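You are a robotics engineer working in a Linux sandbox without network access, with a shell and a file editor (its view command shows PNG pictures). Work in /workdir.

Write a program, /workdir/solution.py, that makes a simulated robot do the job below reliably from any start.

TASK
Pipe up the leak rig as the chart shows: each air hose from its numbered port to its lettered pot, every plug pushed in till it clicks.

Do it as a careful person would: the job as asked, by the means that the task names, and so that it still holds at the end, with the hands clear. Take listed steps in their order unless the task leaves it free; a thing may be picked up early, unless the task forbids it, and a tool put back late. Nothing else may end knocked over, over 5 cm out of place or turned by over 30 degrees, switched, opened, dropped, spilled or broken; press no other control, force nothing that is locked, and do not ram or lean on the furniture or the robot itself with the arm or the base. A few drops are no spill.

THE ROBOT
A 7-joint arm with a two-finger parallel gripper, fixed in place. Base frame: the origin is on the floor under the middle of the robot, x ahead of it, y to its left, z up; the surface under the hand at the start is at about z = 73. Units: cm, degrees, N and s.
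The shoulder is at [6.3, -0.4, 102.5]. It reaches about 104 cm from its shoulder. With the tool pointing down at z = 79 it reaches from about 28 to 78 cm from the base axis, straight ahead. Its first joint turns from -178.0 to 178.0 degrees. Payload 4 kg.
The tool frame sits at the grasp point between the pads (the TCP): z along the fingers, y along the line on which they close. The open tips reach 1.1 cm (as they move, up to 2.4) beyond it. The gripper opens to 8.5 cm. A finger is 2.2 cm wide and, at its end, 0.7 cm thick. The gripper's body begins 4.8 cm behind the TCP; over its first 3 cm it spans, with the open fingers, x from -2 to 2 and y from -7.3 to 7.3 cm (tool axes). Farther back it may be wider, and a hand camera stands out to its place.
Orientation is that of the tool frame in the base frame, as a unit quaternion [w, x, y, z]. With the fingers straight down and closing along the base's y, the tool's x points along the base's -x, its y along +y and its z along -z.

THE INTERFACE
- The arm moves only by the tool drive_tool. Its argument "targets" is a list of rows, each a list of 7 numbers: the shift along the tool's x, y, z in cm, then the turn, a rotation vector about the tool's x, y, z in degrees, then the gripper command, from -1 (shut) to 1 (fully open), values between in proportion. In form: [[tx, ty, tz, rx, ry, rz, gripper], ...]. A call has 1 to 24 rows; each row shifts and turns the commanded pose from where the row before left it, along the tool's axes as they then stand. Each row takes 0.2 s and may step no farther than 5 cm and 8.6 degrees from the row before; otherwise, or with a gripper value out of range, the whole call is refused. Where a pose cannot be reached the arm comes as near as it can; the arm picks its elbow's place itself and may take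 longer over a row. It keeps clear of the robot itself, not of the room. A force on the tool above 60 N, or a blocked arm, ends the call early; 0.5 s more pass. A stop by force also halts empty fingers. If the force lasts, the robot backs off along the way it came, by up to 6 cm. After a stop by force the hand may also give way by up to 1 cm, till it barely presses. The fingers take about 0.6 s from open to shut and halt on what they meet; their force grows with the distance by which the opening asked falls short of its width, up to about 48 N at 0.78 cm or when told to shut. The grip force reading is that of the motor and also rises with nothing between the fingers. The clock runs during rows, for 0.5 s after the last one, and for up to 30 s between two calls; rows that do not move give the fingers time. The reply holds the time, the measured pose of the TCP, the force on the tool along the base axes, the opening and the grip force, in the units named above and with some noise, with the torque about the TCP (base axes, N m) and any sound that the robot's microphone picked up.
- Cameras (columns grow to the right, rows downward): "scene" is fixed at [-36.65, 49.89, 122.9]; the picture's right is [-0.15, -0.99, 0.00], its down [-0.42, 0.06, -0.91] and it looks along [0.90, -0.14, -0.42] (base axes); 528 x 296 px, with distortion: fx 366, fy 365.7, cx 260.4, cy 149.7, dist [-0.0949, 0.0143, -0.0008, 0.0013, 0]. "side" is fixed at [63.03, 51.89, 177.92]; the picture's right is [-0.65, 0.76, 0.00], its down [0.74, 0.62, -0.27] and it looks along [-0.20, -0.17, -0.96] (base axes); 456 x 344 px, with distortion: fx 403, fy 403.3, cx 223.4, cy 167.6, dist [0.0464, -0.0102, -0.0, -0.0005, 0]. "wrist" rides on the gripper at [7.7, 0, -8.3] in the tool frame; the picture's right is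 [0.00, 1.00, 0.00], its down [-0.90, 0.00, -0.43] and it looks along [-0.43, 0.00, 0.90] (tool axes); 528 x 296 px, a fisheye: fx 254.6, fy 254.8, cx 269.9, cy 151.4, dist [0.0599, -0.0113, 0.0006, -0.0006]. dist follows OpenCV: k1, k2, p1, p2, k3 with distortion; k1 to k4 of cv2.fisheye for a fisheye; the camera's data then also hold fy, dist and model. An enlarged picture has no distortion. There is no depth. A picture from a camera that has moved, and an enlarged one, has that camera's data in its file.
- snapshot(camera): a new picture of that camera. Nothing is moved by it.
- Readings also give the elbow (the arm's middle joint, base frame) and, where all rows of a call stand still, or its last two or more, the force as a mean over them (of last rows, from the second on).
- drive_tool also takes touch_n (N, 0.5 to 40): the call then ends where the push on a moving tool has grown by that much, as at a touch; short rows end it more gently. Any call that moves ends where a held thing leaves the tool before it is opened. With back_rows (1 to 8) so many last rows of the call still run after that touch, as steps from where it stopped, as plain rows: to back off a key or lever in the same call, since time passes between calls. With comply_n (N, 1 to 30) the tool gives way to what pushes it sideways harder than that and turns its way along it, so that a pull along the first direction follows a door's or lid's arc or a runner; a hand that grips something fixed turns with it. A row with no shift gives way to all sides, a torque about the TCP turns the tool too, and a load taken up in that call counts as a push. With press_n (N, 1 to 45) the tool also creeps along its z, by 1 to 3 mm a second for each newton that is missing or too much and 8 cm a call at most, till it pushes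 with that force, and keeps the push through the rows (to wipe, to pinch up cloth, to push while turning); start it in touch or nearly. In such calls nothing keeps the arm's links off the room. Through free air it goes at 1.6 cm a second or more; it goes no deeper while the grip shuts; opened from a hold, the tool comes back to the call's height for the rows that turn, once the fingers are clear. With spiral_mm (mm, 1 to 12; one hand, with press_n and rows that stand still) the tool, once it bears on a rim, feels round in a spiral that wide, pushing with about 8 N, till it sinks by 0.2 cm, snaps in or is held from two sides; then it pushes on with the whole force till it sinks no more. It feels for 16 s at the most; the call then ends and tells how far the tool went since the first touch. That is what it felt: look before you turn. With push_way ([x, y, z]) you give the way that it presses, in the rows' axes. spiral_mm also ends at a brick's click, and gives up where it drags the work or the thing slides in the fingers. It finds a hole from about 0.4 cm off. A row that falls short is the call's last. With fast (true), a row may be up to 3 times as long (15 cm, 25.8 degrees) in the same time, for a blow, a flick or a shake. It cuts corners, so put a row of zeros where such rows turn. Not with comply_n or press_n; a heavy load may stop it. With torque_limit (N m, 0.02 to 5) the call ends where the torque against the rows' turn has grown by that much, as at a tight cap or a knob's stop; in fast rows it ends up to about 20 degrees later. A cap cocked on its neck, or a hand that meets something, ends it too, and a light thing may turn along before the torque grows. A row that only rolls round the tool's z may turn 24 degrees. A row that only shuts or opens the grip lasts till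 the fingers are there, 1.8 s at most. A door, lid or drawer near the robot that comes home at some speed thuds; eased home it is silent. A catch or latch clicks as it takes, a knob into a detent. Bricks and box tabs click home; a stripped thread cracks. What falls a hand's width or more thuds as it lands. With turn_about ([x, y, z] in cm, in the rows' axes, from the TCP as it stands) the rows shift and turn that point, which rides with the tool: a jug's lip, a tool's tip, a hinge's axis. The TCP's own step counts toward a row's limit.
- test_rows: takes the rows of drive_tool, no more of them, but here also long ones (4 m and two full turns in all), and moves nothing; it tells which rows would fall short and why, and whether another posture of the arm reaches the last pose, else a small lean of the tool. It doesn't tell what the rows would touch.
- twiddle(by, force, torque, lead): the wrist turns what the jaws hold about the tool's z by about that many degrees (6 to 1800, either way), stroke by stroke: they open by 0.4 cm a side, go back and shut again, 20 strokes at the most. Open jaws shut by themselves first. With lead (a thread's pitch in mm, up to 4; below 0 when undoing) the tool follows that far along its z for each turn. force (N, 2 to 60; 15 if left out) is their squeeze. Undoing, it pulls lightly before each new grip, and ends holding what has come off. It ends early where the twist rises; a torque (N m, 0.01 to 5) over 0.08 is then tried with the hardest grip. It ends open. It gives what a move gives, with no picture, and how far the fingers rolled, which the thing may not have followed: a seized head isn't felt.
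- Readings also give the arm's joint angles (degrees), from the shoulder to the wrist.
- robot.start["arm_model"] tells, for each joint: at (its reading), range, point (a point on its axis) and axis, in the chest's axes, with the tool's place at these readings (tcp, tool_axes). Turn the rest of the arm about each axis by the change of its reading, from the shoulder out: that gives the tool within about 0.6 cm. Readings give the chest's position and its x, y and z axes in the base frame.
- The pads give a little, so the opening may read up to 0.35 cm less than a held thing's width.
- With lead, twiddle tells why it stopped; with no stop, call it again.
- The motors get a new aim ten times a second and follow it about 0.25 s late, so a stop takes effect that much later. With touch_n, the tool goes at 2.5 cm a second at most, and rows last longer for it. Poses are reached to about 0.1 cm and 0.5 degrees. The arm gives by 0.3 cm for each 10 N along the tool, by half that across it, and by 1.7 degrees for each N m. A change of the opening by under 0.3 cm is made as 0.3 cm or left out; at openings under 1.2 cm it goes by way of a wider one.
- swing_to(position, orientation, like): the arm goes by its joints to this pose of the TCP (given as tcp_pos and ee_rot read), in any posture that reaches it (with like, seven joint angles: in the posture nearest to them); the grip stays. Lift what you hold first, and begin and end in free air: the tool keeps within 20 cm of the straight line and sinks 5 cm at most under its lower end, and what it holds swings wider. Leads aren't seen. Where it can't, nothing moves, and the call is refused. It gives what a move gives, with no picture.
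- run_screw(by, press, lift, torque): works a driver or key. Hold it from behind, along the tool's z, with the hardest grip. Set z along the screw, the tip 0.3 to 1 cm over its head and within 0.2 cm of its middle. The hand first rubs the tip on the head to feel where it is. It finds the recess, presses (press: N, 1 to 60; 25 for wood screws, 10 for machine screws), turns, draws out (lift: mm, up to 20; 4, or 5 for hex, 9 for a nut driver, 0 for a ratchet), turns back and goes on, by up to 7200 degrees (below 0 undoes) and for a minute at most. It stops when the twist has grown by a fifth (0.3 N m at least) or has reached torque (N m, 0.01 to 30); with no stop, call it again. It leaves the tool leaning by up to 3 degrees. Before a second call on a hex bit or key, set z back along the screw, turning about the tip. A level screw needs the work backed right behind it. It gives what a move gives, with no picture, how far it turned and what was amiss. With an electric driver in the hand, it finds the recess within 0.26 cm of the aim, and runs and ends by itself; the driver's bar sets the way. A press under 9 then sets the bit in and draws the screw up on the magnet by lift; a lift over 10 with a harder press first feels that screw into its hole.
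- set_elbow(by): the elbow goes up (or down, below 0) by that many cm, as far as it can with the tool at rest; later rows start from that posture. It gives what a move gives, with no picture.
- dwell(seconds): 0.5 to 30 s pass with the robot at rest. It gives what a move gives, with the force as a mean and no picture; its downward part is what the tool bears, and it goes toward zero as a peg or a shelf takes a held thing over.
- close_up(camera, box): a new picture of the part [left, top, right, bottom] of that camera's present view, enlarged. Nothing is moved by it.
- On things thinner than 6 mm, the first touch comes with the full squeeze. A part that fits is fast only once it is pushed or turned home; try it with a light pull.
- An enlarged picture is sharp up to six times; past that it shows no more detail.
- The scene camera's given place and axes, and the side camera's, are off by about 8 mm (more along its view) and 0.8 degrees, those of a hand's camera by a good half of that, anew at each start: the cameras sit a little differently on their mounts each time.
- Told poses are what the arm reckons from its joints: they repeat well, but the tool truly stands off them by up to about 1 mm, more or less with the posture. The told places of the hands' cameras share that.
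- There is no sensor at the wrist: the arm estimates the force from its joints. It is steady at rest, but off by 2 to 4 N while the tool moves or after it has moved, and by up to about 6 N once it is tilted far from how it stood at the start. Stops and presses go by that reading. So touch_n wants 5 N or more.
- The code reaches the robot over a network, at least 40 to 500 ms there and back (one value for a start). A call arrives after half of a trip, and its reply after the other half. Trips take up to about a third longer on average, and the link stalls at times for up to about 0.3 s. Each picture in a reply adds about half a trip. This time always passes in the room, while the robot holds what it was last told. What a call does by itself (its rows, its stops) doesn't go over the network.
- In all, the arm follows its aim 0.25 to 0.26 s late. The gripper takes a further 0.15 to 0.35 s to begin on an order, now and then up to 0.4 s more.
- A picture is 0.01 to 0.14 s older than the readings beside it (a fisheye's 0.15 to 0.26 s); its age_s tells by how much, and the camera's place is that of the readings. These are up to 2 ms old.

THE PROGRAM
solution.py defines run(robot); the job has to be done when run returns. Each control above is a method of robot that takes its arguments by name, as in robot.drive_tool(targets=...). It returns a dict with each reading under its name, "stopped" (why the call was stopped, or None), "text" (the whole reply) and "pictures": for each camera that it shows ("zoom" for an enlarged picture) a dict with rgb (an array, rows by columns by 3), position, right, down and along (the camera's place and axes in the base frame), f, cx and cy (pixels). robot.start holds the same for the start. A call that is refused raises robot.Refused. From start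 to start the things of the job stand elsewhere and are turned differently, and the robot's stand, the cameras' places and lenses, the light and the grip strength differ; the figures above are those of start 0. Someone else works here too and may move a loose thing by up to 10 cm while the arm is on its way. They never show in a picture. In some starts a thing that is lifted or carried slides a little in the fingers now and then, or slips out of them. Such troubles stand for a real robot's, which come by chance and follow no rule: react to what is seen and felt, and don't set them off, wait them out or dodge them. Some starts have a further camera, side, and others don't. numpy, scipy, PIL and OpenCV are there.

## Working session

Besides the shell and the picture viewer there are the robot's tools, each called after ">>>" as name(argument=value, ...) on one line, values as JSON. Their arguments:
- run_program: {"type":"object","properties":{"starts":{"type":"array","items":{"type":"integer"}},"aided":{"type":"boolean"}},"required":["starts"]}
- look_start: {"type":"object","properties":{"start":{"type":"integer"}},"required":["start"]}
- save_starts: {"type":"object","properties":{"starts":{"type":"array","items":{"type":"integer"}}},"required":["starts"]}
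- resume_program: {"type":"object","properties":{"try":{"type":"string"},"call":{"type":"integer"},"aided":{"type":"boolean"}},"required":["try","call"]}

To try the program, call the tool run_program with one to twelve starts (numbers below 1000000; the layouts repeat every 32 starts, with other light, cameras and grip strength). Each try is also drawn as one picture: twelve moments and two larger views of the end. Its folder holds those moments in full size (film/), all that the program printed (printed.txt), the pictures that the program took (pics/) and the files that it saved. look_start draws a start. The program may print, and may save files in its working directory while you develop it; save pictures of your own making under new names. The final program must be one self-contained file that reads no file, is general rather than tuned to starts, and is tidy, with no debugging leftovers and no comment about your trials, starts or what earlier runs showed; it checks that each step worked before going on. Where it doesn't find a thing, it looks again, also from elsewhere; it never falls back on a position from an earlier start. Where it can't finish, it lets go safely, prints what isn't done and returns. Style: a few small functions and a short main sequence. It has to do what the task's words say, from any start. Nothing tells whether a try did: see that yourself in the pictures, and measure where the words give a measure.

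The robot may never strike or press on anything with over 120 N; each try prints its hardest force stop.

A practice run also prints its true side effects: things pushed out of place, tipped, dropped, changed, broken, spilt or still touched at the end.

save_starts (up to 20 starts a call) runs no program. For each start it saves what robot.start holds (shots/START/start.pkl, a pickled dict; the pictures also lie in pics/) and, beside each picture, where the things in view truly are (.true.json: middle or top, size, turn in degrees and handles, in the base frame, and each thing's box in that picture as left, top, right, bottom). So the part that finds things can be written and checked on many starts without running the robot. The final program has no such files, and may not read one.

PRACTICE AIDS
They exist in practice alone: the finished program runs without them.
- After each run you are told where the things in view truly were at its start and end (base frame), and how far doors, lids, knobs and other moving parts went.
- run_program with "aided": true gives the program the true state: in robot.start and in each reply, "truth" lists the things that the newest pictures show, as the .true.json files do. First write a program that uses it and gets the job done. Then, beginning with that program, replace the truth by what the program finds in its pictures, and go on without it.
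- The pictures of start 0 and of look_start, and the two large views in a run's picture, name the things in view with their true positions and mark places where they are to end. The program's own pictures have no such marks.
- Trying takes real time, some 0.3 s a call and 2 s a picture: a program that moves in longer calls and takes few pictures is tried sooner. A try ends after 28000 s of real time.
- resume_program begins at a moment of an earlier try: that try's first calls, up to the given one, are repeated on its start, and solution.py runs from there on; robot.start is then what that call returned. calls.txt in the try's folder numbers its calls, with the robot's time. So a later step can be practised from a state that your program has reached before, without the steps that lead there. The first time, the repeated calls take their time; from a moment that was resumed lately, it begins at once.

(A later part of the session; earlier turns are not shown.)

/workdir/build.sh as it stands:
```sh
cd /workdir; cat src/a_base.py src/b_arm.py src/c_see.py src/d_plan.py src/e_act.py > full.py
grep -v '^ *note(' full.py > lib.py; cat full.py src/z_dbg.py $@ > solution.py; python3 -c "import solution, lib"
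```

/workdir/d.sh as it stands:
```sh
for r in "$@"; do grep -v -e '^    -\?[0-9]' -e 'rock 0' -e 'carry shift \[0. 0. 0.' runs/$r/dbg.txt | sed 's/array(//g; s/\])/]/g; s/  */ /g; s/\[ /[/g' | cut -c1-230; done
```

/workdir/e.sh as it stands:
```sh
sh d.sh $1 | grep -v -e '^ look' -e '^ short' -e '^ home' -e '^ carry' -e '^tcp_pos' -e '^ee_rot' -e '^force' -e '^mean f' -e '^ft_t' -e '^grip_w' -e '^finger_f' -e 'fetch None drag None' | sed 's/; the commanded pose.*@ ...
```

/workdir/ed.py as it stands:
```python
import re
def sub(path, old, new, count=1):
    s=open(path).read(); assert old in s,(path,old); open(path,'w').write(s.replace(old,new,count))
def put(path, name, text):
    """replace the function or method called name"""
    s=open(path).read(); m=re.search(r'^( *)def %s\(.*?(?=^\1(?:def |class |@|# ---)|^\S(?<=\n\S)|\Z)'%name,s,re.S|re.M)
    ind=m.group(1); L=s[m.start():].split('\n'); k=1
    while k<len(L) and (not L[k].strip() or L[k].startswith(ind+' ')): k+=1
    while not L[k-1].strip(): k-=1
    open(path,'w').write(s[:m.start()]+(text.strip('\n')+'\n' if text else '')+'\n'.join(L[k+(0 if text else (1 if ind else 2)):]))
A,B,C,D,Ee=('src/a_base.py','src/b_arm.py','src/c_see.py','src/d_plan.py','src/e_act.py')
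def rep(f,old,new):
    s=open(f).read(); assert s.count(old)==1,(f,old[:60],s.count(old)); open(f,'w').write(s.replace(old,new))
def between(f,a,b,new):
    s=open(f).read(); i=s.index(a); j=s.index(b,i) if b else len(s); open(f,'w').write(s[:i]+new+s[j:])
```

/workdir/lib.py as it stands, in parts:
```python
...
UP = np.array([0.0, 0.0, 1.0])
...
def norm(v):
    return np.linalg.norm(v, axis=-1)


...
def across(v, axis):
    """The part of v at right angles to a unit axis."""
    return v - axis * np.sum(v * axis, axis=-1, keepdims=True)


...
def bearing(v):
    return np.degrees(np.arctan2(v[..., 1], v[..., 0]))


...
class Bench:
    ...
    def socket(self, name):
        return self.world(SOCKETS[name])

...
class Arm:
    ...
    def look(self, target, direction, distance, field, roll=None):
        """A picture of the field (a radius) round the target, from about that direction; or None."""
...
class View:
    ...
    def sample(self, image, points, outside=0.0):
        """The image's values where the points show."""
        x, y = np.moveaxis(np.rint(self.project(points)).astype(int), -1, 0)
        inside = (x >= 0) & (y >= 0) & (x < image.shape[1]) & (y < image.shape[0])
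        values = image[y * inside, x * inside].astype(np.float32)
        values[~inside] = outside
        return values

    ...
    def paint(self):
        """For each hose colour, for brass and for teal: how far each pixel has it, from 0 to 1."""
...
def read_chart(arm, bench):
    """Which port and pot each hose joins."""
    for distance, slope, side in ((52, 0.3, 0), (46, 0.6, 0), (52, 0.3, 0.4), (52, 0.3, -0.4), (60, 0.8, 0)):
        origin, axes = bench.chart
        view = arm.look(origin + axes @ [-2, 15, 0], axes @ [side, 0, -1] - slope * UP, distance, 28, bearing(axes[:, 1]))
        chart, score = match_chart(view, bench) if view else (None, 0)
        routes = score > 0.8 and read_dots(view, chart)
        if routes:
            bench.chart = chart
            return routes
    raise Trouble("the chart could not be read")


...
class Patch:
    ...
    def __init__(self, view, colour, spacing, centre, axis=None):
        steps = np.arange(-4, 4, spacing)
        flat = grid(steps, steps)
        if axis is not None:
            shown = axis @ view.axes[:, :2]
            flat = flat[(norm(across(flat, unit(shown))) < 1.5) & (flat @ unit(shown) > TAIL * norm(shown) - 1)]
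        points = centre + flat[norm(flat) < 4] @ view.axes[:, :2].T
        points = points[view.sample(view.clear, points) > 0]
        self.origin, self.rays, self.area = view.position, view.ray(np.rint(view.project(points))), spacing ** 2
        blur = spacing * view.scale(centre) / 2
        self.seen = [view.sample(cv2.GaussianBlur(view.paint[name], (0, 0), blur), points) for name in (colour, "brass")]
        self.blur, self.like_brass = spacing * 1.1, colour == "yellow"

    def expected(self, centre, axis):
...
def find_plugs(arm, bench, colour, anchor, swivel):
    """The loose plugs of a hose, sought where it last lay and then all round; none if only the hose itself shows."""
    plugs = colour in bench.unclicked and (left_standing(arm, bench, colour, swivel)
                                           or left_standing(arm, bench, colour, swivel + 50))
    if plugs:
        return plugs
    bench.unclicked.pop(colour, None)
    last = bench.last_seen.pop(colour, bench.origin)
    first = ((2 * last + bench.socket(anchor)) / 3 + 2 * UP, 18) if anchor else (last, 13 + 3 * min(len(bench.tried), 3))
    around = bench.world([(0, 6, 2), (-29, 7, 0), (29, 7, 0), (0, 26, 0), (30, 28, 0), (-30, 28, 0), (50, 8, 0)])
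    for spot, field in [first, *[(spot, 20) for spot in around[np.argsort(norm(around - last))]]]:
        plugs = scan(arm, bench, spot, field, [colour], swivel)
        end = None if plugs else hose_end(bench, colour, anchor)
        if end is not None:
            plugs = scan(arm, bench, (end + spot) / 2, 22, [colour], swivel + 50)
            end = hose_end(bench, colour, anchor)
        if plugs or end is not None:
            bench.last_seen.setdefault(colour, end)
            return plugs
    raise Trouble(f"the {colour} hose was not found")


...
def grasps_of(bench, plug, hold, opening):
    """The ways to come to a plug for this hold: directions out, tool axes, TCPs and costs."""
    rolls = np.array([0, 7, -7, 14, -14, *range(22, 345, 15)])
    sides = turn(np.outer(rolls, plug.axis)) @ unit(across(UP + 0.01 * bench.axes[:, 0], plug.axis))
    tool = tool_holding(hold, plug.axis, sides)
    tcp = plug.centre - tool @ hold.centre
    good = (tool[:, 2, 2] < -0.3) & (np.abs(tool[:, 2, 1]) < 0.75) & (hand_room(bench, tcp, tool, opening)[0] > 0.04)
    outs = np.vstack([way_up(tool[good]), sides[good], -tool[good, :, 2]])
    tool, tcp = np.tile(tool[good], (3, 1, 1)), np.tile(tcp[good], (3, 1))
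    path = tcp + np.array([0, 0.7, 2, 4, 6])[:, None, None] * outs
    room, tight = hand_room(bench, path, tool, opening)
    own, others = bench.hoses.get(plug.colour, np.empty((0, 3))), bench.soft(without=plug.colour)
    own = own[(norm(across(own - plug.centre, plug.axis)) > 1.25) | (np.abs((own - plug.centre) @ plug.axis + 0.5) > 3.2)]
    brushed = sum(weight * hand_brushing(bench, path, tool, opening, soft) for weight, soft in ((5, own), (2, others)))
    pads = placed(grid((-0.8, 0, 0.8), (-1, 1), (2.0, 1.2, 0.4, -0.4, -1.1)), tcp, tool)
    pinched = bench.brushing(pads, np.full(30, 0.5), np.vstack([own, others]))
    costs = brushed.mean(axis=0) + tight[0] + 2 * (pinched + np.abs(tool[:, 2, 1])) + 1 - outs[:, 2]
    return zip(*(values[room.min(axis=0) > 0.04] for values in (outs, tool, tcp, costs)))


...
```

View /workdir/v/edge.png

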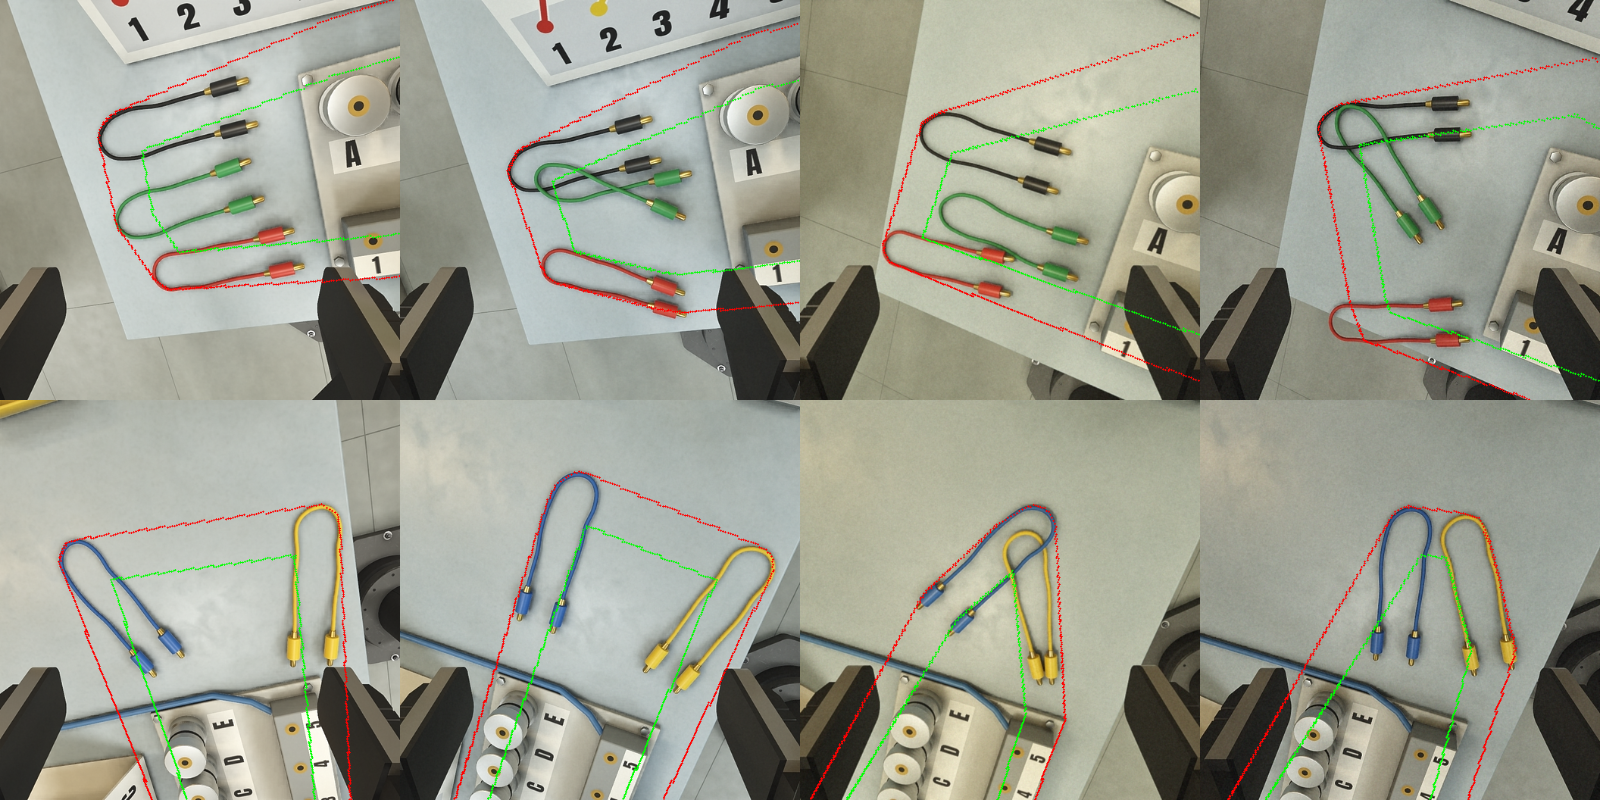

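```bash
cd /workdir && python3 - <<'E'
from ed import *
rep(C,"""        view = arm.look(origin + axes @ [-2, 15, 0], axes @ [side, 0, -1] - slope * UP, distance, 28, bearing(axes[:, 1]))
""","""        middle, direction = origin + axes @ [-2, 15, 0], axes @ [side, 0, -1] - slope * UP
        view = arm.look(middle, direction, distance, 28, bearing(axes[:, 1]))
""")
rep(C,"""        self.seen = [view.sample(cv2.GaussianBlur(view.paint[name], (0, 0), blur), points) for name in (colour, "brass")]
""","""        self.seen = [view.sample(cv2.GaussianBlur(view.paint[name], (0, 0), blur), points)
                     for name in (colour, "brass")]
""")
rep(C,"""    first = ((2 * last + bench.socket(anchor)) / 3 + 2 * UP, 18) if anchor else (last, 13 + 3 * min(len(bench.tried), 3))
""","""    first = last, 13 + 3 * min(len(bench.tried), 3)
    if anchor:
        first = (2 * last + bench.socket(anchor)) / 3 + 2 * UP, 18
""")
rep(D,"""    own = own[(norm(across(own - plug.centre, plug.axis)) > 1.25) | (np.abs((own - plug.centre) @ plug.axis + 0.5) > 3.2)]
""","""    offsets = own - plug.centre
    own = own[(norm(across(offsets, plug.axis)) > 1.25) | (np.abs(offsets @ plug.axis + 0.5) > 3.2)]
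""")
E
sh build.sh; awk 'length>120{print FILENAME": "FNR": "$0}' lib.py; tail -3 solution.py
```

```text
    except Exception: traceback.print_exc(file=sys.stdout)
    finally:
        save(); _print('seated', ''.join(G['arm'].bench.seated), 'goes', len(STATES), 'real', round(time.time() - T0))
```

>>> run_program(starts=[1012,1013,1015,1016,1017,1019,1020,1022,1023,1008,1009,1011])

```text
start 1012: the program ran to its end; ended at 2165 s after 1304 calls; force stops 0; side effects: none; picture: runs/031_start1012/film.png
truly, at the start (base frame, cm): air hose middle [12.7, 58.1, 73.3]; hose plug middle [19.4, 51.1, 73.7], turned 71.0 degrees; hose plug middle [21.8, 54.8, 73.7], turned 84.0 degrees; air hose middle [64.5, 10.4, 73.3]; hose plug middle [56.0, 15.3, 73.7], turned -145.0 degrees; hose plug middle [59.0, 18.5, 73.7], turned 80.0 degrees; air hose middle [20.5, 62.7, 73.3]; hose plug middle [27.0, 55.5, 73.7], turned 91.0 degrees; hose plug middle [29.5, 59.1, 73.7], turned 143.0 degrees; air hose middle [75.9, 18.2, 73.3]; hose plug middle [67.6, 23.1, 73.7], turned 174.0 degrees; hose plug middle [70.6, 26.3, 73.7], turned 59.0 degrees; air hose middle [29.8, 73.8, 73.3]; hose plug middle [32.2, 64.4, 73.7], turned 63.0 degrees; hose plug middle [36.1, 66.4, 73.7], turned 115.0 degrees
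truly, at the end (base frame, cm): air hose middle [42.0, 47.8, 80.9]; hose plug middle [34.0, 45.3, 78.1], turned -76.0 degrees; hose plug middle [47.3, 50.2, 80.1], turned -131.0 degrees; air hose middle [45.9, 42.3, 85.7]; hose plug middle [55.8, 41.7, 80.1], turned -50.0 degrees; hose plug middle [38.2, 41.0, 78.1], turned 29.0 degrees; air hose middle [40.9, 46.0, 82.5]; hose plug middle [43.1, 54.4, 80.1], turned -117.0 degrees; hose plug middle [42.4, 36.8, 78.1], turned -23.0 degrees; air hose middle [52.3, 37.8, 85.0]; hose plug middle [46.7, 32.6, 78.1], turned 130.0 degrees; hose plug middle [60.1, 37.5, 80.1], turned 35.0 degrees; air hose middle [51.3, 37.7, 80.4]; hose plug middle [50.9, 28.3, 78.1], turned -178.0 degrees; hose plug middle [51.6, 46.0, 80.2], turned -153.0 degrees; hose chart middle [54.8, 70.6, 86.3], turned -40.0 degrees
yellow hose, socket 2: the yellow plug can't be reached @ 187
yellow hose, socket 2: the yellow plug can't be reached @ 202
yellow hose, socket 2: the yellow plug can't be reached @ 219
yellow hose, socket 2: the yellow plug can't be reached @ 276
yellow hose, socket 2: the hose caught on something @ 1154
all ten plugs are home @ 1304
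seated D5C1BA3E42 goes 23 real 2484

start 1013: the program ran to its end; ended at 1942 s after 1009 calls; force stops 0; side effects: none; picture: runs/031_start1013/film.png
truly, at the start (base frame, cm): air hose middle [21.8, 63.8, 73.5]; hose plug middle [24.4, 54.1, 73.7], turned -154.0 degrees; hose plug middle [27.8, 56.6, 73.8], turned -145.0 degrees; air hose middle [65.1, 14.3, 73.3]; hose plug middle [61.0, 23.2, 73.7], turned 180.0 degrees; hose plug middle [65.3, 24.1, 73.7], turned 45.0 degrees; air hose middle [24.6, 69.3, 73.6]; hose plug middle [30.5, 62.2, 73.7], turned 55.0 degrees; hose plug middle [33.0, 64.2, 73.7], turned 48.0 degrees; air hose middle [80.0, 24.4, 73.3]; hose plug middle [72.4, 30.4, 73.7], turned 167.0 degrees; hose plug middle [75.8, 33.2, 73.7], turned 51.0 degrees; air hose middle [32.5, 72.7, 73.3]; hose plug middle [39.6, 66.0, 73.7], turned 95.0 degrees; hose plug middle [41.8, 69.8, 73.7], turned 148.0 degrees
truly, at the end (base frame, cm): air hose middle [46.1, 47.8, 83.6]; hose plug middle [37.5, 48.8, 78.1], turned -174.0 degrees; hose plug middle [50.9, 53.7, 80.1], turned -113.0 degrees; air hose middle [50.6, 42.1, 81.3]; hose plug middle [59.4, 45.2, 80.1], turned -34.0 degrees; hose plug middle [41.8, 44.5, 78.1], turned -133.0 degrees; air hose middle [45.4, 50.3, 85.8]; hose plug middle [45.9, 40.4, 78.1], turned -144.0 degrees; hose plug middle [46.7, 58.0, 80.1], turned -110.0 degrees; air hose middle [57.2, 38.3, 86.0]; hose plug middle [63.6, 41.0, 80.1], turned 50.0 degrees; hose plug middle [50.2, 36.1, 78.1], turned 52.0 degrees; air hose middle [53.7, 41.3, 80.8]; hose plug middle [54.4, 31.8, 78.1], turned -168.0 degrees; hose plug middle [55.2, 49.5, 80.1], turned -158.0 degrees; hose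 chart middle [60.4, 72.0, 86.3], turned -44.0 degrees
all ten plugs are home @ 1009
seated D25C1BA3E4 goes 14 real 2158

start 1015: the program ran to its end; ended at 1961 s after 1215 calls; force stops 0; side effects: none; picture: runs/031_start1015/film.png
truly, at the start (base frame, cm): air hose middle [19.6, 65.2, 73.3]; hose plug middle [24.7, 56.9, 73.7], turned 59.0 degrees; hose plug middle [27.8, 60.0, 73.7], turned 71.0 degrees; air hose middle [62.8, 17.7, 73.3]; hose plug middle [54.8, 23.4, 73.7], turned -151.0 degrees; hose plug middle [58.1, 26.3, 73.7], turned 75.0 degrees; air hose middle [27.1, 71.5, 73.3]; hose plug middle [31.5, 62.8, 73.7], turned 75.0 degrees; hose plug middle [34.9, 65.6, 73.7], turned 128.0 degrees; air hose middle [78.6, 32.5, 73.3]; hose plug middle [68.9, 33.7, 73.7], turned -162.0 degrees; hose plug middle [70.4, 37.8, 73.7], turned 82.0 degrees; air hose middle [30.9, 79.1, 73.3]; hose plug middle [37.2, 71.7, 73.7], turned 89.0 degrees; hose plug middle [39.8, 75.3, 73.7], turned 142.0 degrees
truly, at the end (base frame, cm): air hose middle [42.4, 53.1, 81.5]; hose plug middle [34.0, 52.3, 78.1], turned -139.0 degrees; hose plug middle [47.4, 57.3, 80.1], turned 180.0 degrees; air hose middle [47.5, 45.4, 81.3]; hose plug middle [55.8, 48.8, 80.1], turned -30.0 degrees; hose plug middle [38.2, 48.1, 78.1], turned -114.0 degrees; air hose middle [39.2, 52.4, 83.7]; hose plug middle [43.1, 61.5, 80.1], turned -70.0 degrees; hose plug middle [42.5, 43.8, 78.1], turned -34.0 degrees; air hose middle [52.9, 43.4, 86.3]; hose plug middle [60.1, 44.5, 80.1], turned 51.0 degrees; hose plug middle [46.7, 39.6, 78.2], turned 26.0 degrees; air hose middle [54.2, 44.8, 81.6]; hose plug middle [50.9, 35.4, 78.1], turned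 164.0 degrees; hose plug middle [51.6, 53.0, 80.1], turned -90.0 degrees; hose chart middle [62.1, 74.5, 86.3], turned -38.0 degrees
green hose, socket 3: no loose plug shows @ 831
green hose, socket 3: no loose plug shows @ 856
all ten plugs are home @ 1215
seated D25C1BA3E4 goes 20 real 2298

start 1016: the program ran to its end; ended at 2096 s after 1085 calls; force stops 0; side effects: none; picture: runs/031_start1016/film.png
truly, at the start (base frame, cm): air hose middle [9.0, 63.4, 73.3]; hose plug middle [15.2, 56.0, 73.7], turned 68.0 degrees; hose plug middle [17.9, 59.5, 73.7], turned 80.0 degrees; air hose middle [57.6, 17.4, 73.3]; hose plug middle [49.5, 22.8, 73.7], turned -149.0 degrees; hose plug middle [52.7, 25.8, 73.7], turned 76.0 degrees; air hose middle [17.7, 68.7, 73.3]; hose plug middle [23.4, 60.9, 73.7], turned 85.0 degrees; hose plug middle [26.3, 64.2, 73.7], turned 138.0 degrees; air hose middle [67.2, 26.8, 73.3]; hose plug middle [59.4, 32.5, 73.7], turned 169.0 degrees; hose plug middle [62.7, 35.4, 73.7], turned 53.0 degrees; air hose middle [19.1, 81.0, 73.3]; hose plug middle [22.7, 72.1, 73.7], turned 71.0 degrees; hose plug middle [26.3, 74.6, 73.7], turned 123.0 degrees
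truly, at the end (base frame, cm): air hose middle [35.5, 53.5, 81.3]; hose plug middle [26.9, 52.3, 78.1], turned -138.0 degrees; hose plug middle [40.3, 57.3, 80.1], turned -126.0 degrees; air hose middle [39.9, 46.1, 81.1]; hose plug middle [48.7, 48.8, 80.2], turned -31.0 degrees; hose plug middle [31.1, 48.1, 78.2], turned -147.0 degrees; air hose middle [36.9, 52.1, 81.3]; hose plug middle [36.1, 61.5, 80.1], turned -161.0 degrees; hose plug middle [35.3, 43.9, 78.1], turned -43.0 degrees; air hose middle [47.1, 41.2, 86.0]; hose plug middle [53.0, 44.6, 80.1], turned 78.0 degrees; hose plug middle [39.6, 39.6, 78.1], turned 12.0 degrees; air hose middle [45.1, 44.1, 85.1]; hose plug middle [43.8, 35.4, 78.1], turned 115.0 degrees; hose plug middle [44.6, 53.0, 80.1], turned -112.0 degrees
looking round: the chart could not be read @ 62
looking round: the chart could not be read @ 124
all ten plugs are home @ 1085
seated D25C1BA3E4 goes 13 real 2200

start 1017: the program ran to its end; ended at 1609 s after 884 calls; force stops 0; side effects: none; picture: runs/031_start1017/film.png
truly, at the start (base frame, cm): air hose middle [10.7, 52.1, 73.3]; hose plug middle [16.5, 44.3, 73.7], turned 64.0 degrees; hose plug middle [19.3, 47.7, 73.7], turned 76.0 degrees; air hose middle [61.7, 6.6, 73.3]; hose plug middle [52.7, 10.3, 73.7], turned -137.0 degrees; hose plug middle [55.2, 13.9, 73.7], turned 88.0 degrees; air hose middle [18.4, 61.8, 73.3]; hose plug middle [24.7, 54.5, 73.7], turned 89.0 degrees; hose plug middle [27.3, 58.0, 73.7], turned 142.0 degrees; air hose middle [76.4, 23.8, 73.3]; hose plug middle [67.0, 26.3, 73.7], turned -170.0 degrees; hose plug middle [69.1, 30.2, 73.7], turned 74.0 degrees; air hose middle [24.3, 68.9, 73.3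]; hose plug middle [30.2, 61.3, 73.7], turned 86.0 degrees; hose plug middle [33.0, 64.7, 73.7], turned 139.0 degrees
truly, at the end (base frame, cm): air hose middle [38.5, 40.7, 83.8]; hose plug middle [30.4, 41.7, 78.1], turned 50.0 degrees; hose plug middle [43.8, 46.7, 80.1], turned 175.0 degrees; air hose middle [43.1, 35.7, 81.3]; hose plug middle [52.3, 38.2, 80.1], turned -60.0 degrees; hose plug middle [34.6, 37.5, 78.1], turned -165.0 degrees; air hose middle [38.7, 42.1, 82.1]; hose plug middle [39.6, 50.9, 80.1], turned -161.0 degrees; hose plug middle [38.9, 33.3, 78.2], turned -22.0 degrees; air hose middle [48.7, 34.2, 85.3]; hose plug middle [56.5, 34.0, 80.1], turned 50.0 degrees; hose plug middle [43.1, 29.0, 78.1], turned 9.0 degrees; air hose middle [45.4, 33.9, 84.9]; hose plug middle [47.4, 24.8, 78.1], turned 170.0 degrees; hose plug middle [48.1, 42.4, 80.1], turned -86.0 degrees; hose chart middle [47.7, 68.4, 86.3], turned -46.0 degrees
yellow hose, socket 2: the fingers closed to 0.0 cm instead of 0.44 @ 156
all ten plugs are home @ 884
seated D25C1BA3E4 goes 13 real 1802

start 1019: the program ran to its end; ended at 2766 s after 1405 calls; force stops 0; side effects: none; picture: runs/031_start1019/film.png
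truly, at the start (base frame, cm): air hose middle [6.5, 61.6, 73.3]; hose plug middle [13.3, 54.6, 73.7], turned 72.0 degrees; hose plug middle [15.7, 58.4, 73.7], turned 84.0 degrees; air hose middle [59.6, 24.0, 73.3]; hose plug middle [49.9, 25.9, 73.7], turned -124.0 degrees; hose plug middle [51.8, 29.9, 73.7], turned 175.0 degrees; air hose middle [15.5, 66.2, 73.3]; hose plug middle [24.1, 61.7, 73.7], turned 111.0 degrees; hose plug middle [25.2, 65.9, 73.7], turned 164.0 degrees; air hose middle [67.4, 24.0, 73.5]; hose plug middle [59.5, 29.2, 73.8], turned -123.0 degrees; hose plug middle [62.2, 32.3, 73.7], turned -139.0 degrees; air hose middle [23.6, 77.4, 73.3]; hose plug middle [28.2, 68.9, 73.7], turned 77.0 degrees; hose plug middle [31.5, 71.8, 73.7], turned 130.0 degrees
truly, at the end (base frame, cm): air hose middle [34.2, 52.3, 82.9]; hose plug middle [26.9, 52.3, 78.1], turned -151.0 degrees; hose plug middle [40.3, 57.3, 80.1], turned 28.0 degrees; air hose middle [39.9, 46.3, 83.3]; hose plug middle [48.8, 48.8, 80.1], turned -41.0 degrees; hose plug middle [31.1, 48.1, 78.1], turned -3.0 degrees; air hose middle [37.7, 52.4, 83.1]; hose plug middle [36.1, 61.5, 80.1], turned -60.0 degrees; hose plug middle [35.4, 43.9, 78.1], turned -168.0 degrees; air hose middle [45.7, 43.6, 86.1]; hose plug middle [53.0, 44.6, 80.1], turned 30.0 degrees; hose plug middle [39.6, 39.6, 78.1], turned 54.0 degrees; air hose middle [40.2, 38.8, 81.2]; hose plug middle [47.9, 31.9, 74.6], turned -47.0 degrees; hose plug middle [44.0, 47.7, 75.9], turned -9.0 degrees; hose chart middle [53.3, 72.9, 86.3], turned -50.0 degrees
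yellow hose, socket 2: the fingers closed to 0.0 cm instead of 0.44 @ 158
yellow hose, socket 2: the yellow plug can't be reached @ 176
black hose, socket 5: no loose plug shows @ 425
black hose, socket 5: the black plug can't be reached @ 450
black hose, socket 5: the black plug can't be reached @ 473
black hose, socket 5: the black plug can't be reached @ 484
black hose, socket 5: the black plug can't be reached @ 495
black hose, socket 5: the black plug can't be reached @ 506
black hose, socket 5: the black plug can't be reached @ 517
black hose, socket C: no loose plug shows @ 528
black hose, socket C: no loose plug shows @ 539
black hose, socket C: the black plug can't be reached @ 550
black hose, socket C: the black plug can't be reached @ 561
black hose, socket C: the black plug can't be reached @ 572
black hose, socket C: the black plug can't be reached @ 583
black hose, socket C: the black plug can't be reached @ 594
black hose, socket C: the black plug can't be reached @ 605
green hose, socket 3: no loose plug shows @ 855
green hose, socket 3: no loose plug shows @ 882
black hose, socket 5: the black plug can't be reached @ 1207
black hose, socket 5: the black plug can't be reached @ 1218
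black hose, socket 5: the black plug can't be reached @ 1229
black hose, socket 5: the black plug can't be reached @ 1240
black hose, socket C: the black plug can't be reached @ 1251
black hose, socket C: the black plug can't be reached @ 1262
black hose, socket C: the black plug can't be reached @ 1273
black hose, socket C: the black plug can't be reached @ 1284
black hose, socket 5: the black plug can't be reached @ 1320
black hose, socket 5: the black plug can't be reached @ 1331
black hose, socket 5: the black plug can't be reached @ 1342
black hose, socket C: the black plug can't be reached @ 1353
black hose, socket C: the black plug can't be reached @ 1364
black hose, socket C: the black plug can't be reached @ 1375
not done: no plug is home in 5, C @ 1405
seated D21BA3E4 goes 46 real 2664

start 1020: the program ran to its end; ended at 1695 s after 1071 calls; force stops 0; side effects: none; picture: runs/031_start1020/film.png
truly, at the start (base frame, cm): air hose middle [16.9, 62.2, 73.5]; hose plug middle [19.3, 52.7, 73.7], turned -155.0 degrees; hose plug middle [22.2, 54.3, 73.7], turned -159.0 degrees; air hose middle [59.3, 14.9, 73.3]; hose plug middle [50.3, 18.7, 73.7], turned -138.0 degrees; hose plug middle [52.9, 22.2, 73.7], turned 87.0 degrees; air hose middle [18.7, 68.9, 73.6]; hose plug middle [24.7, 62.0, 73.7], turned 57.0 degrees; hose plug middle [27.7, 64.3, 73.7], turned 53.0 degrees; air hose middle [76.5, 31.4, 73.3]; hose plug middle [66.8, 31.1, 73.7], turned -153.0 degrees; hose plug middle [67.6, 35.4, 73.7], turned 91.0 degrees; air hose middle [24.3, 75.6, 73.3]; hose plug middle [29.6, 67.5, 73.7], turned 81.0 degrees; hose plug middle [32.7, 70.6, 73.7], turned 134.0 degrees
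truly, at the end (base frame, cm): air hose middle [38.9, 47.1, 83.1]; hose plug middle [30.4, 48.8, 78.1], turned -165.0 degrees; hose plug middle [43.8, 53.7, 80.1], turned -104.0 degrees; air hose middle [43.4, 42.2, 81.6]; hose plug middle [52.3, 45.2, 80.1], turned -40.0 degrees; hose plug middle [34.6, 44.6, 78.2], turned -136.0 degrees; air hose middle [41.2, 49.1, 84.2]; hose plug middle [39.6, 58.0, 80.1], turned 8.0 degrees; hose plug middle [38.9, 40.3, 78.1], turned 39.0 degrees; air hose middle [48.8, 40.7, 86.0]; hose plug middle [56.5, 41.0, 80.2], turned 80.0 degrees; hose plug middle [43.1, 36.1, 78.1], turned 36.0 degrees; air hose middle [46.3, 40.8, 85.2]; hose plug middle [47.4, 31.8, 78.1], turned 154.0 degrees; hose plug middle [48.1, 49.5, 80.1], turned -98.0 degrees; hose chart middle [56.7, 69.1, 86.3], turned -39.0 degrees
yellow hose, socket 2: the fingers closed to 0.0 cm instead of 0.44 @ 164
all ten plugs are home @ 1071
seated D25C1BA3E4 goes 15 real 2013

start 1022: the program ran to its end; ended at 2094 s after 1138 calls; force stops 0; side effects: none; picture: runs/031_start1022/film.png
truly, at the start (base frame, cm): air hose middle [19.4, 47.9, 73.3]; hose plug middle [27.1, 41.9, 73.7], turned 81.0 degrees; hose plug middle [28.9, 46.0, 73.7], turned 99.0 degrees; air hose middle [70.8, 7.4, 73.3]; hose plug middle [64.2, 14.6, 73.7], turned -163.0 degrees; hose plug middle [68.1, 16.7, 73.7], turned 62.0 degrees; air hose middle [26.1, 64.1, 73.3]; hose plug middle [29.6, 55.1, 73.7], turned 70.0 degrees; hose plug middle [33.3, 57.5, 73.7], turned 123.0 degrees; air hose middle [78.0, 16.2, 73.3]; hose plug middle [69.7, 21.2, 73.7], turned 174.0 degrees; hose plug middle [72.7, 24.3, 73.7], turned 59.0 degrees; air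 hose middle [35.0, 66.4, 73.3]; hose plug middle [41.9, 59.6, 73.7], turned 93.0 degrees; hose plug middle [44.2, 63.3, 73.7], turned 146.0 degrees
truly, at the end (base frame, cm): air hose middle [45.6, 41.1, 83.2]; hose plug middle [37.5, 41.7, 78.1], turned -170.0 degrees; hose plug middle [50.9, 46.7, 80.1], turned -139.0 degrees; air hose middle [50.3, 39.4, 83.4]; hose plug middle [59.4, 38.2, 80.1], turned -51.0 degrees; hose plug middle [41.7, 37.5, 78.1], turned -51.0 degrees; air hose middle [45.0, 42.4, 84.2]; hose plug middle [46.7, 50.9, 80.1], turned -148.0 degrees; hose plug middle [45.9, 33.2, 78.1], turned -22.0 degrees; air hose middle [57.1, 31.2, 86.3]; hose plug middle [63.6, 34.0, 80.3], turned 25.0 degrees; hose plug middle [50.2, 29.0, 78.1], turned 17.0 degrees; air hose middle [52.4, 33.9, 84.8]; hose plug middle [54.5, 24.8, 78.1], turned 171.0 degrees; hose plug middle [55.1, 42.4, 80.1], turned -82.0 degrees; hose chart middle [62.1, 67.9, 86.3], turned -51.0 degrees
blue hose, socket E: the plug did not click @ 975
all ten plugs are home @ 1135
seated D25C1BA3E4 goes 17 real 2471

start 1023: the program ran to its end; ended at 1449 s after 895 calls; force stops 0; side effects: none; picture: runs/031_start1023/film.png
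truly, at the start (base frame, cm): air hose middle [8.7, 54.4, 73.3]; hose plug middle [14.6, 46.7, 73.7], turned 65.0 degrees; hose plug middle [17.4, 50.1, 73.7], turned 77.0 degrees; air hose middle [57.0, 13.1, 73.3]; hose plug middle [49.7, 19.5, 73.7], turned -157.0 degrees; hose plug middle [53.3, 22.1, 73.7], turned 68.0 degrees; air hose middle [17.1, 60.6, 73.3]; hose plug middle [23.5, 53.3, 73.7], turned 90.0 degrees; hose plug middle [26.0, 56.9, 73.7], turned 143.0 degrees; air hose middle [71.5, 22.1, 73.3]; hose plug middle [62.0, 24.4, 73.7], turned -169.0 degrees; hose plug middle [64.0, 28.3, 73.7], turned 76.0 degrees; air hose middle [19.6, 74.4, 73.3]; hose plug middle [22.5, 65.2, 73.7], turned 66.0 degrees; hose plug middle [26.3, 67.4, 73.7], turned 119.0 degrees
truly, at the end (base frame, cm): air hose middle [32.9, 47.9, 86.4]; hose plug middle [26.9, 45.3, 78.1], turned 36.0 degrees; hose plug middle [40.3, 50.2, 80.1], turned 176.0 degrees; air hose middle [39.3, 40.1, 80.9]; hose plug middle [48.8, 41.7, 80.1], turned -50.0 degrees; hose plug middle [31.1, 41.0, 78.1], turned 170.0 degrees; air hose middle [32.5, 45.5, 84.8]; hose plug middle [36.0, 54.4, 80.3], turned -16.0 degrees; hose plug middle [35.3, 36.8, 78.1], turned -23.0 degrees; air hose middle [44.5, 35.5, 80.7]; hose plug middle [53.0, 37.5, 80.1], turned 130.0 degrees; hose plug middle [39.6, 32.5, 78.1], turned -46.0 degrees; air hose middle [46.8, 37.5, 82.6]; hose plug middle [43.8, 28.3, 78.1], turned -179.0 degrees; hose plug middle [44.5, 46.0, 80.1], turned -157.0 degrees; hose chart middle [49.3, 68.8, 86.3], turned -43.0 degrees
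all ten plugs are home @ 895
seated D25C1BA3E4 goes 13 real 1720

start 1008: the program ran to its end; ended at 1534 s after 935 calls; force stops 0; side effects: none; picture: runs/031_start1008/film.png
truly, at the start (base frame, cm): air hose middle [13.4, 63.8, 73.3]; hose plug middle [17.0, 54.8, 73.7], turned 49.0 degrees; hose plug middle [20.6, 57.3, 73.7], turned 62.0 degrees; air hose middle [55.1, 19.6, 73.3]; hose plug middle [45.8, 22.6, 73.7], turned -132.0 degrees; hose plug middle [48.1, 26.4, 73.7], turned 111.0 degrees; air hose middle [18.6, 71.3, 73.3]; hose plug middle [21.7, 62.6, 73.7], turned 46.0 degrees; hose plug middle [25.7, 64.4, 73.7], turned -179.0 degrees; air hose middle [64.4, 22.0, 73.7]; hose plug middle [60.6, 30.7, 73.7], turned -149.0 degrees; hose plug middle [64.3, 30.9, 73.9], turned -158.0 degrees; air hose middle [18.1, 79.3, 73.3]; hose plug middle [22.8, 70.9, 73.7], turned 60.0 degrees; hose plug middle [26.1, 73.8, 73.7], turned 130.0 degrees
truly, at the end (base frame, cm): air hose middle [34.5, 52.1, 83.0]; hose plug middle [26.9, 52.3, 78.1], turned -151.0 degrees; hose plug middle [40.3, 57.2, 80.1], turned 40.0 degrees; air hose middle [40.6, 47.6, 85.1]; hose plug middle [31.1, 48.1, 78.1], turned 24.0 degrees; hose plug middle [48.8, 48.8, 80.1], turned -36.0 degrees; air hose middle [37.9, 53.5, 83.4]; hose plug middle [35.3, 43.9, 78.1], turned -148.0 degrees; hose plug middle [36.1, 61.5, 80.1], turned -126.0 degrees; air hose middle [47.2, 39.6, 82.8]; hose plug middle [53.0, 44.6, 80.1], turned -40.0 degrees; hose plug middle [39.6, 39.6, 78.1], turned -102.0 degrees; air hose middle [47.9, 43.9, 85.3]; hose plug middle [44.6, 53.0, 80.1], turned 114.0 degrees; hose plug middle [43.8, 35.4, 78.1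], turned 150.0 degrees; hose chart middle [50.2, 73.7, 86.3], turned -46.0 degrees
black hose, socket C: a swing was stopped: the held thing left the tool; the commanded pose is now the measured one @ 381
all ten plugs are home @ 935
seated D25C1BA3E4 goes 13 real 1846

start 1009: the program ran to its end; ended at 1414 s after 868 calls; force stops 0; side effects: none; picture: runs/031_start1009/film.png
truly, at the start (base frame, cm): air hose middle [5.0, 50.0, 73.3]; hose plug middle [13.1, 44.6, 73.7], turned 84.0 degrees; hose plug middle [14.7, 48.7, 73.7], turned 96.0 degrees; air hose middle [58.8, 3.2, 73.3]; hose plug middle [52.2, 10.4, 73.7], turned -163.0 degrees; hose plug middle [56.0, 12.5, 73.7], turned 63.0 degrees; air hose middle [17.1, 56.9, 73.3]; hose plug middle [21.6, 48.3, 73.7], turned 76.0 degrees; hose plug middle [24.9, 51.2, 73.7], turned 129.0 degrees; air hose middle [66.8, 15.7, 73.3]; hose plug middle [59.3, 21.9, 73.7], turned 165.0 degrees; hose plug middle [62.8, 24.6, 73.7], turned 50.0 degrees; air hose middle [32.6, 65.8, 73.3]; hose plug middle [34.2, 56.3, 73.7], turned 58.0 degrees; hose plug middle [38.2, 57.9, 73.7], turned 110.0 degrees; hose chart middle [53.7, 63.6, 86.3], turned -47.0 degrees
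truly, at the end (base frame, cm): air hose middle [35.4, 36.3, 83.4]; hose plug middle [40.3, 43.1, 80.1], turned 105.0 degrees; hose plug middle [26.9, 38.2, 78.1], turned 180.0 degrees; air hose middle [38.8, 31.7, 80.9]; hose plug middle [48.7, 34.6, 80.1], turned -76.0 degrees; hose plug middle [31.1, 33.9, 78.1], turned 140.0 degrees; air hose middle [34.1, 39.1, 81.8]; hose plug middle [36.1, 47.4, 80.1], turned -31.0 degrees; hose plug middle [35.4, 29.8, 78.4], turned 22.0 degrees; air hose middle [47.2, 24.5, 83.9]; hose plug middle [53.0, 30.4, 80.1], turned -100.0 degrees; hose plug middle [39.6, 25.5, 78.1], turned -69.0 degrees; air hose middle [44.0, 30.0, 86.2]; hose plug middle [43.8, 21.3, 78.1], turned 122.0 degrees; hose plug middle [44.6, 38.9, 80.1], turned -100.0 degrees; hose chart middle [53.7, 63.6, 86.3], turned -47.0 degrees
all ten plugs are home @ 844
seated D25C1BA3E4 goes 11 real 1698

start 1011: the program ran to its end; ended at 1740 s after 1091 calls; force stops 0; side effects: none; picture: runs/031_start1011/film.png
truly, at the start (base frame, cm): air hose middle [8.3, 49.8, 73.3]; hose plug middle [13.4, 41.6, 73.7], turned 59.0 degrees; hose plug middle [16.5, 44.7, 73.7], turned 71.0 degrees; air hose middle [54.1, 6.5, 73.3]; hose plug middle [45.8, 11.6, 73.7], turned -147.0 degrees; hose plug middle [48.9, 14.7, 73.7], turned 78.0 degrees; air hose middle [16.6, 60.6, 73.3]; hose plug middle [20.7, 51.9, 73.7], turned 73.0 degrees; hose plug middle [24.2, 54.6, 73.7], turned 126.0 degrees; air hose middle [67.7, 17.6, 73.3]; hose plug middle [59.0, 21.9, 73.7], turned 178.0 degrees; hose plug middle [61.8, 25.3, 73.7], turned 63.0 degrees; air hose middle [22.9, 63.0, 73.3]; hose plug middle [28.7, 55.3, 73.7], turned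 85.0 degrees; hose plug middle [31.5, 58.6, 73.7], turned 138.0 degrees
truly, at the end (base frame, cm): air hose middle [34.9, 38.1, 82.0]; hose plug middle [40.3, 43.1, 80.1], turned 56.0 degrees; hose plug middle [26.9, 38.2, 78.1], turned 40.0 degrees; air hose middle [38.5, 33.8, 80.4]; hose plug middle [48.7, 34.7, 80.1], turned -65.0 degrees; hose plug middle [31.1, 33.9, 78.1], turned -89.0 degrees; air hose middle [34.5, 37.5, 82.8]; hose plug middle [36.0, 47.4, 80.1], turned 129.0 degrees; hose plug middle [35.4, 29.7, 78.1], turned -65.0 degrees; air hose middle [43.9, 27.7, 82.5]; hose plug middle [53.0, 30.4, 80.1], turned 136.0 degrees; hose plug middle [39.6, 25.5, 78.1], turned -24.0 degrees; air hose middle [44.8, 30.2, 84.5]; hose plug middle [43.8, 21.3, 78.2], turned 118.0 degrees; hose plug middle [44.5, 38.9, 80.1], turned -122.0 degrees; hose chart middle [50.6, 59.1, 86.3], turned -50.0 degrees
yellow hose, socket 2: the plug did not click @ 295
all ten plugs are home @ 1078
seated D25C1BA3E4 goes 15 real 2146
```

```bash
cd /workdir; sh e.sh 031_start1019 | head -70
```

```text
rig [35.26 43.85 73.09 -44.39 -0.7 -0.27 0.77 0.11 0.48 -0.22] 69 0.013845890384213902 0.05001017259820802
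== state 0 call 70 t=164 real=142
yellow D [([22.92, -2.59, 0.65], [-0.93, -0.36, 0.01], 1.0), ([21.41, 1.53, 0.66], [-0.94, -0.35, 0. ], 1.0)] (42, 3.4, 0.0, [0.7, -0.7], 1.0, 2.9, [9., 79., -15., 41., -15., 99., 142.])
 lean [-1. -0.08 0. ] far end [24.94 1.8 0.75] [68. 67. 0. 43. 40. 87. 64.] 1.1
 heard snap @ 135
== state 1 call 140 t=292 real=297
yellow 2 [([17.5 , 8.04, 1.04], [0.42, -0.83, -0.36], 1.0)] None
 fetch None drag (-70, 3.4, -0.36, [0.1, -1. ], 0.9, 1.8, [25., 69., -16., 42., -5., 79., 43.])
TROUBLE yellow hose, socket 2: the fingers closed to 0.0 cm instead of 0.44
== state 2 call 163 t=340 real=336
yellow 2 [([17.55, 8.07, 0.98], [0.42, -0.84, -0.34], 1.0)] None
TROUBLE yellow hose, socket 2: the yellow plug can't be reached
== state 3 call 181 t=383 real=371
yellow 2 [([17.56, 8.09, 0.98], [0.42, -0.84, -0.35], 1.0)] None
 fetch None drag (-110, 3.4, -0.59, [0.7, -0.7], 0.8, 4.9, [16., 68., 0., 67., -59., 69., 84.])
 lay at [19.77 4.85 0.75] [0.86 -0.51 0. ] 4.993234257295024 [24.78 48.27 -0.01 84.04 -27.2 47.5 98.73]
== state 4 call 216 t=448 real=449
yellow 2 [([17.54, 8.72, 1.03], [0.6 , -0.68, -0.41], 1.0)] None
 fetch (-120, 2.0, -0.36, [-0., -1.], 0.5, 15.0, [11., 71., 0., 71., -63., 71., 115.]) drag None
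 lay at [24.94 1.8 0.75] [1. -0.01 0. ] 4.54871308734804 [15.26 58.49 0.02 65.89 -26.94 73.49 131.64]
== state 5 call 258 t=522 real=530
yellow 2 [([16.98, 10.68, 1.33], [0.63, -0.57, -0.52], 1.0)] (50, 2.0, 0.01, [0.1, -1. ], 1.0, 11.7, [42., 64., 0., 52., 7., 70., -131.])
 fetch (-75, 2.6, 0.1, [0.3, -1. ], 1.0, 10.0, [34., 51., -0., 84., -20., 33., 73.]) drag None
 lean [0.9 -0.43 0. ] far end [6. 13. 6.05] [35. 44. 0. 113. -86. 49. -29.] 1.6
 heard snap @ 315
== state 6 call 334 t=668 real=686
black 5 [([-22.68, 12.9 , 0.63], [1. , -0.06, 0.01], 0.98), ([-22.42, 17.29, 0.62], [1. , -0.06, 0.01], 0.97)] None
 fetch (-105, 3.4, -0.0, [0.3, -1. ], 1.0, 1.7, [66., 70., -0., 41., -15., 64., 72.]) drag None
 lay at [27. 0. 0.75] [0.96 -0.27 0. ] 3.5594438473988115 [29.92 49.44 19.63 82.36 -34.31 58.66 124.04]
== state 7 call 382 t=756 real=793
TROUBLE black hose, socket 5: no loose plug shows
== state 8 call 430 t=864 real=876
black 5 [] None
TROUBLE black hose, socket 5: the black plug can't be reached
== state 9 call 455 t=916 real=917
black 5 [] None
TROUBLE black hose, socket 5: the black plug can't be reached
== state 10 call 478 t=966 real=956
black 5 [] None
TROUBLE black hose, socket 5: the black plug can't be reached
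== state 11 call 489 t=988 real=973
black 5 [] None
TROUBLE black hose, socket 5: the black plug can't be reached
== state 12 call 500 t=1008 real=988
black 5 [] None
TROUBLE black hose, socket 5: the black plug can't be reached
== state 13 call 511 t=1029 real=1005
black 5 [] None
TROUBLE black hose, socket 5: the black plug can't be reached
== state 14 call 522 t=1050 real=1023
TROUBLE black hose, socket C: no loose plug shows
== state 15 call 533 t=1070 real=1038
TROUBLE black hose, socket C: no loose plug shows
== state 16 call 544 t=1092 real=1054
black C [] None
TROUBLE black hose, socket C: the black plug can't be reached
== state 17 call 555 t=1114 real=1072
black C [] None
TROUBLE black hose, socket C: the black plug can't be reached
== state 18 call 566 t=1134 real=1089
black C [] None
TROUBLE black hose, socket C: the black plug can't be reached
== state 19 call 577 t=1158 real=1107
black C [] None
TROUBLE black hose, socket C: the black plug can't be reached
== state 20 call 588 t=1179 real=1123
black C [] None
TROUBLE black hose, socket C: the black plug can't be reached
== state 21 call 599 t=1199 real=1139
black C [] None
```

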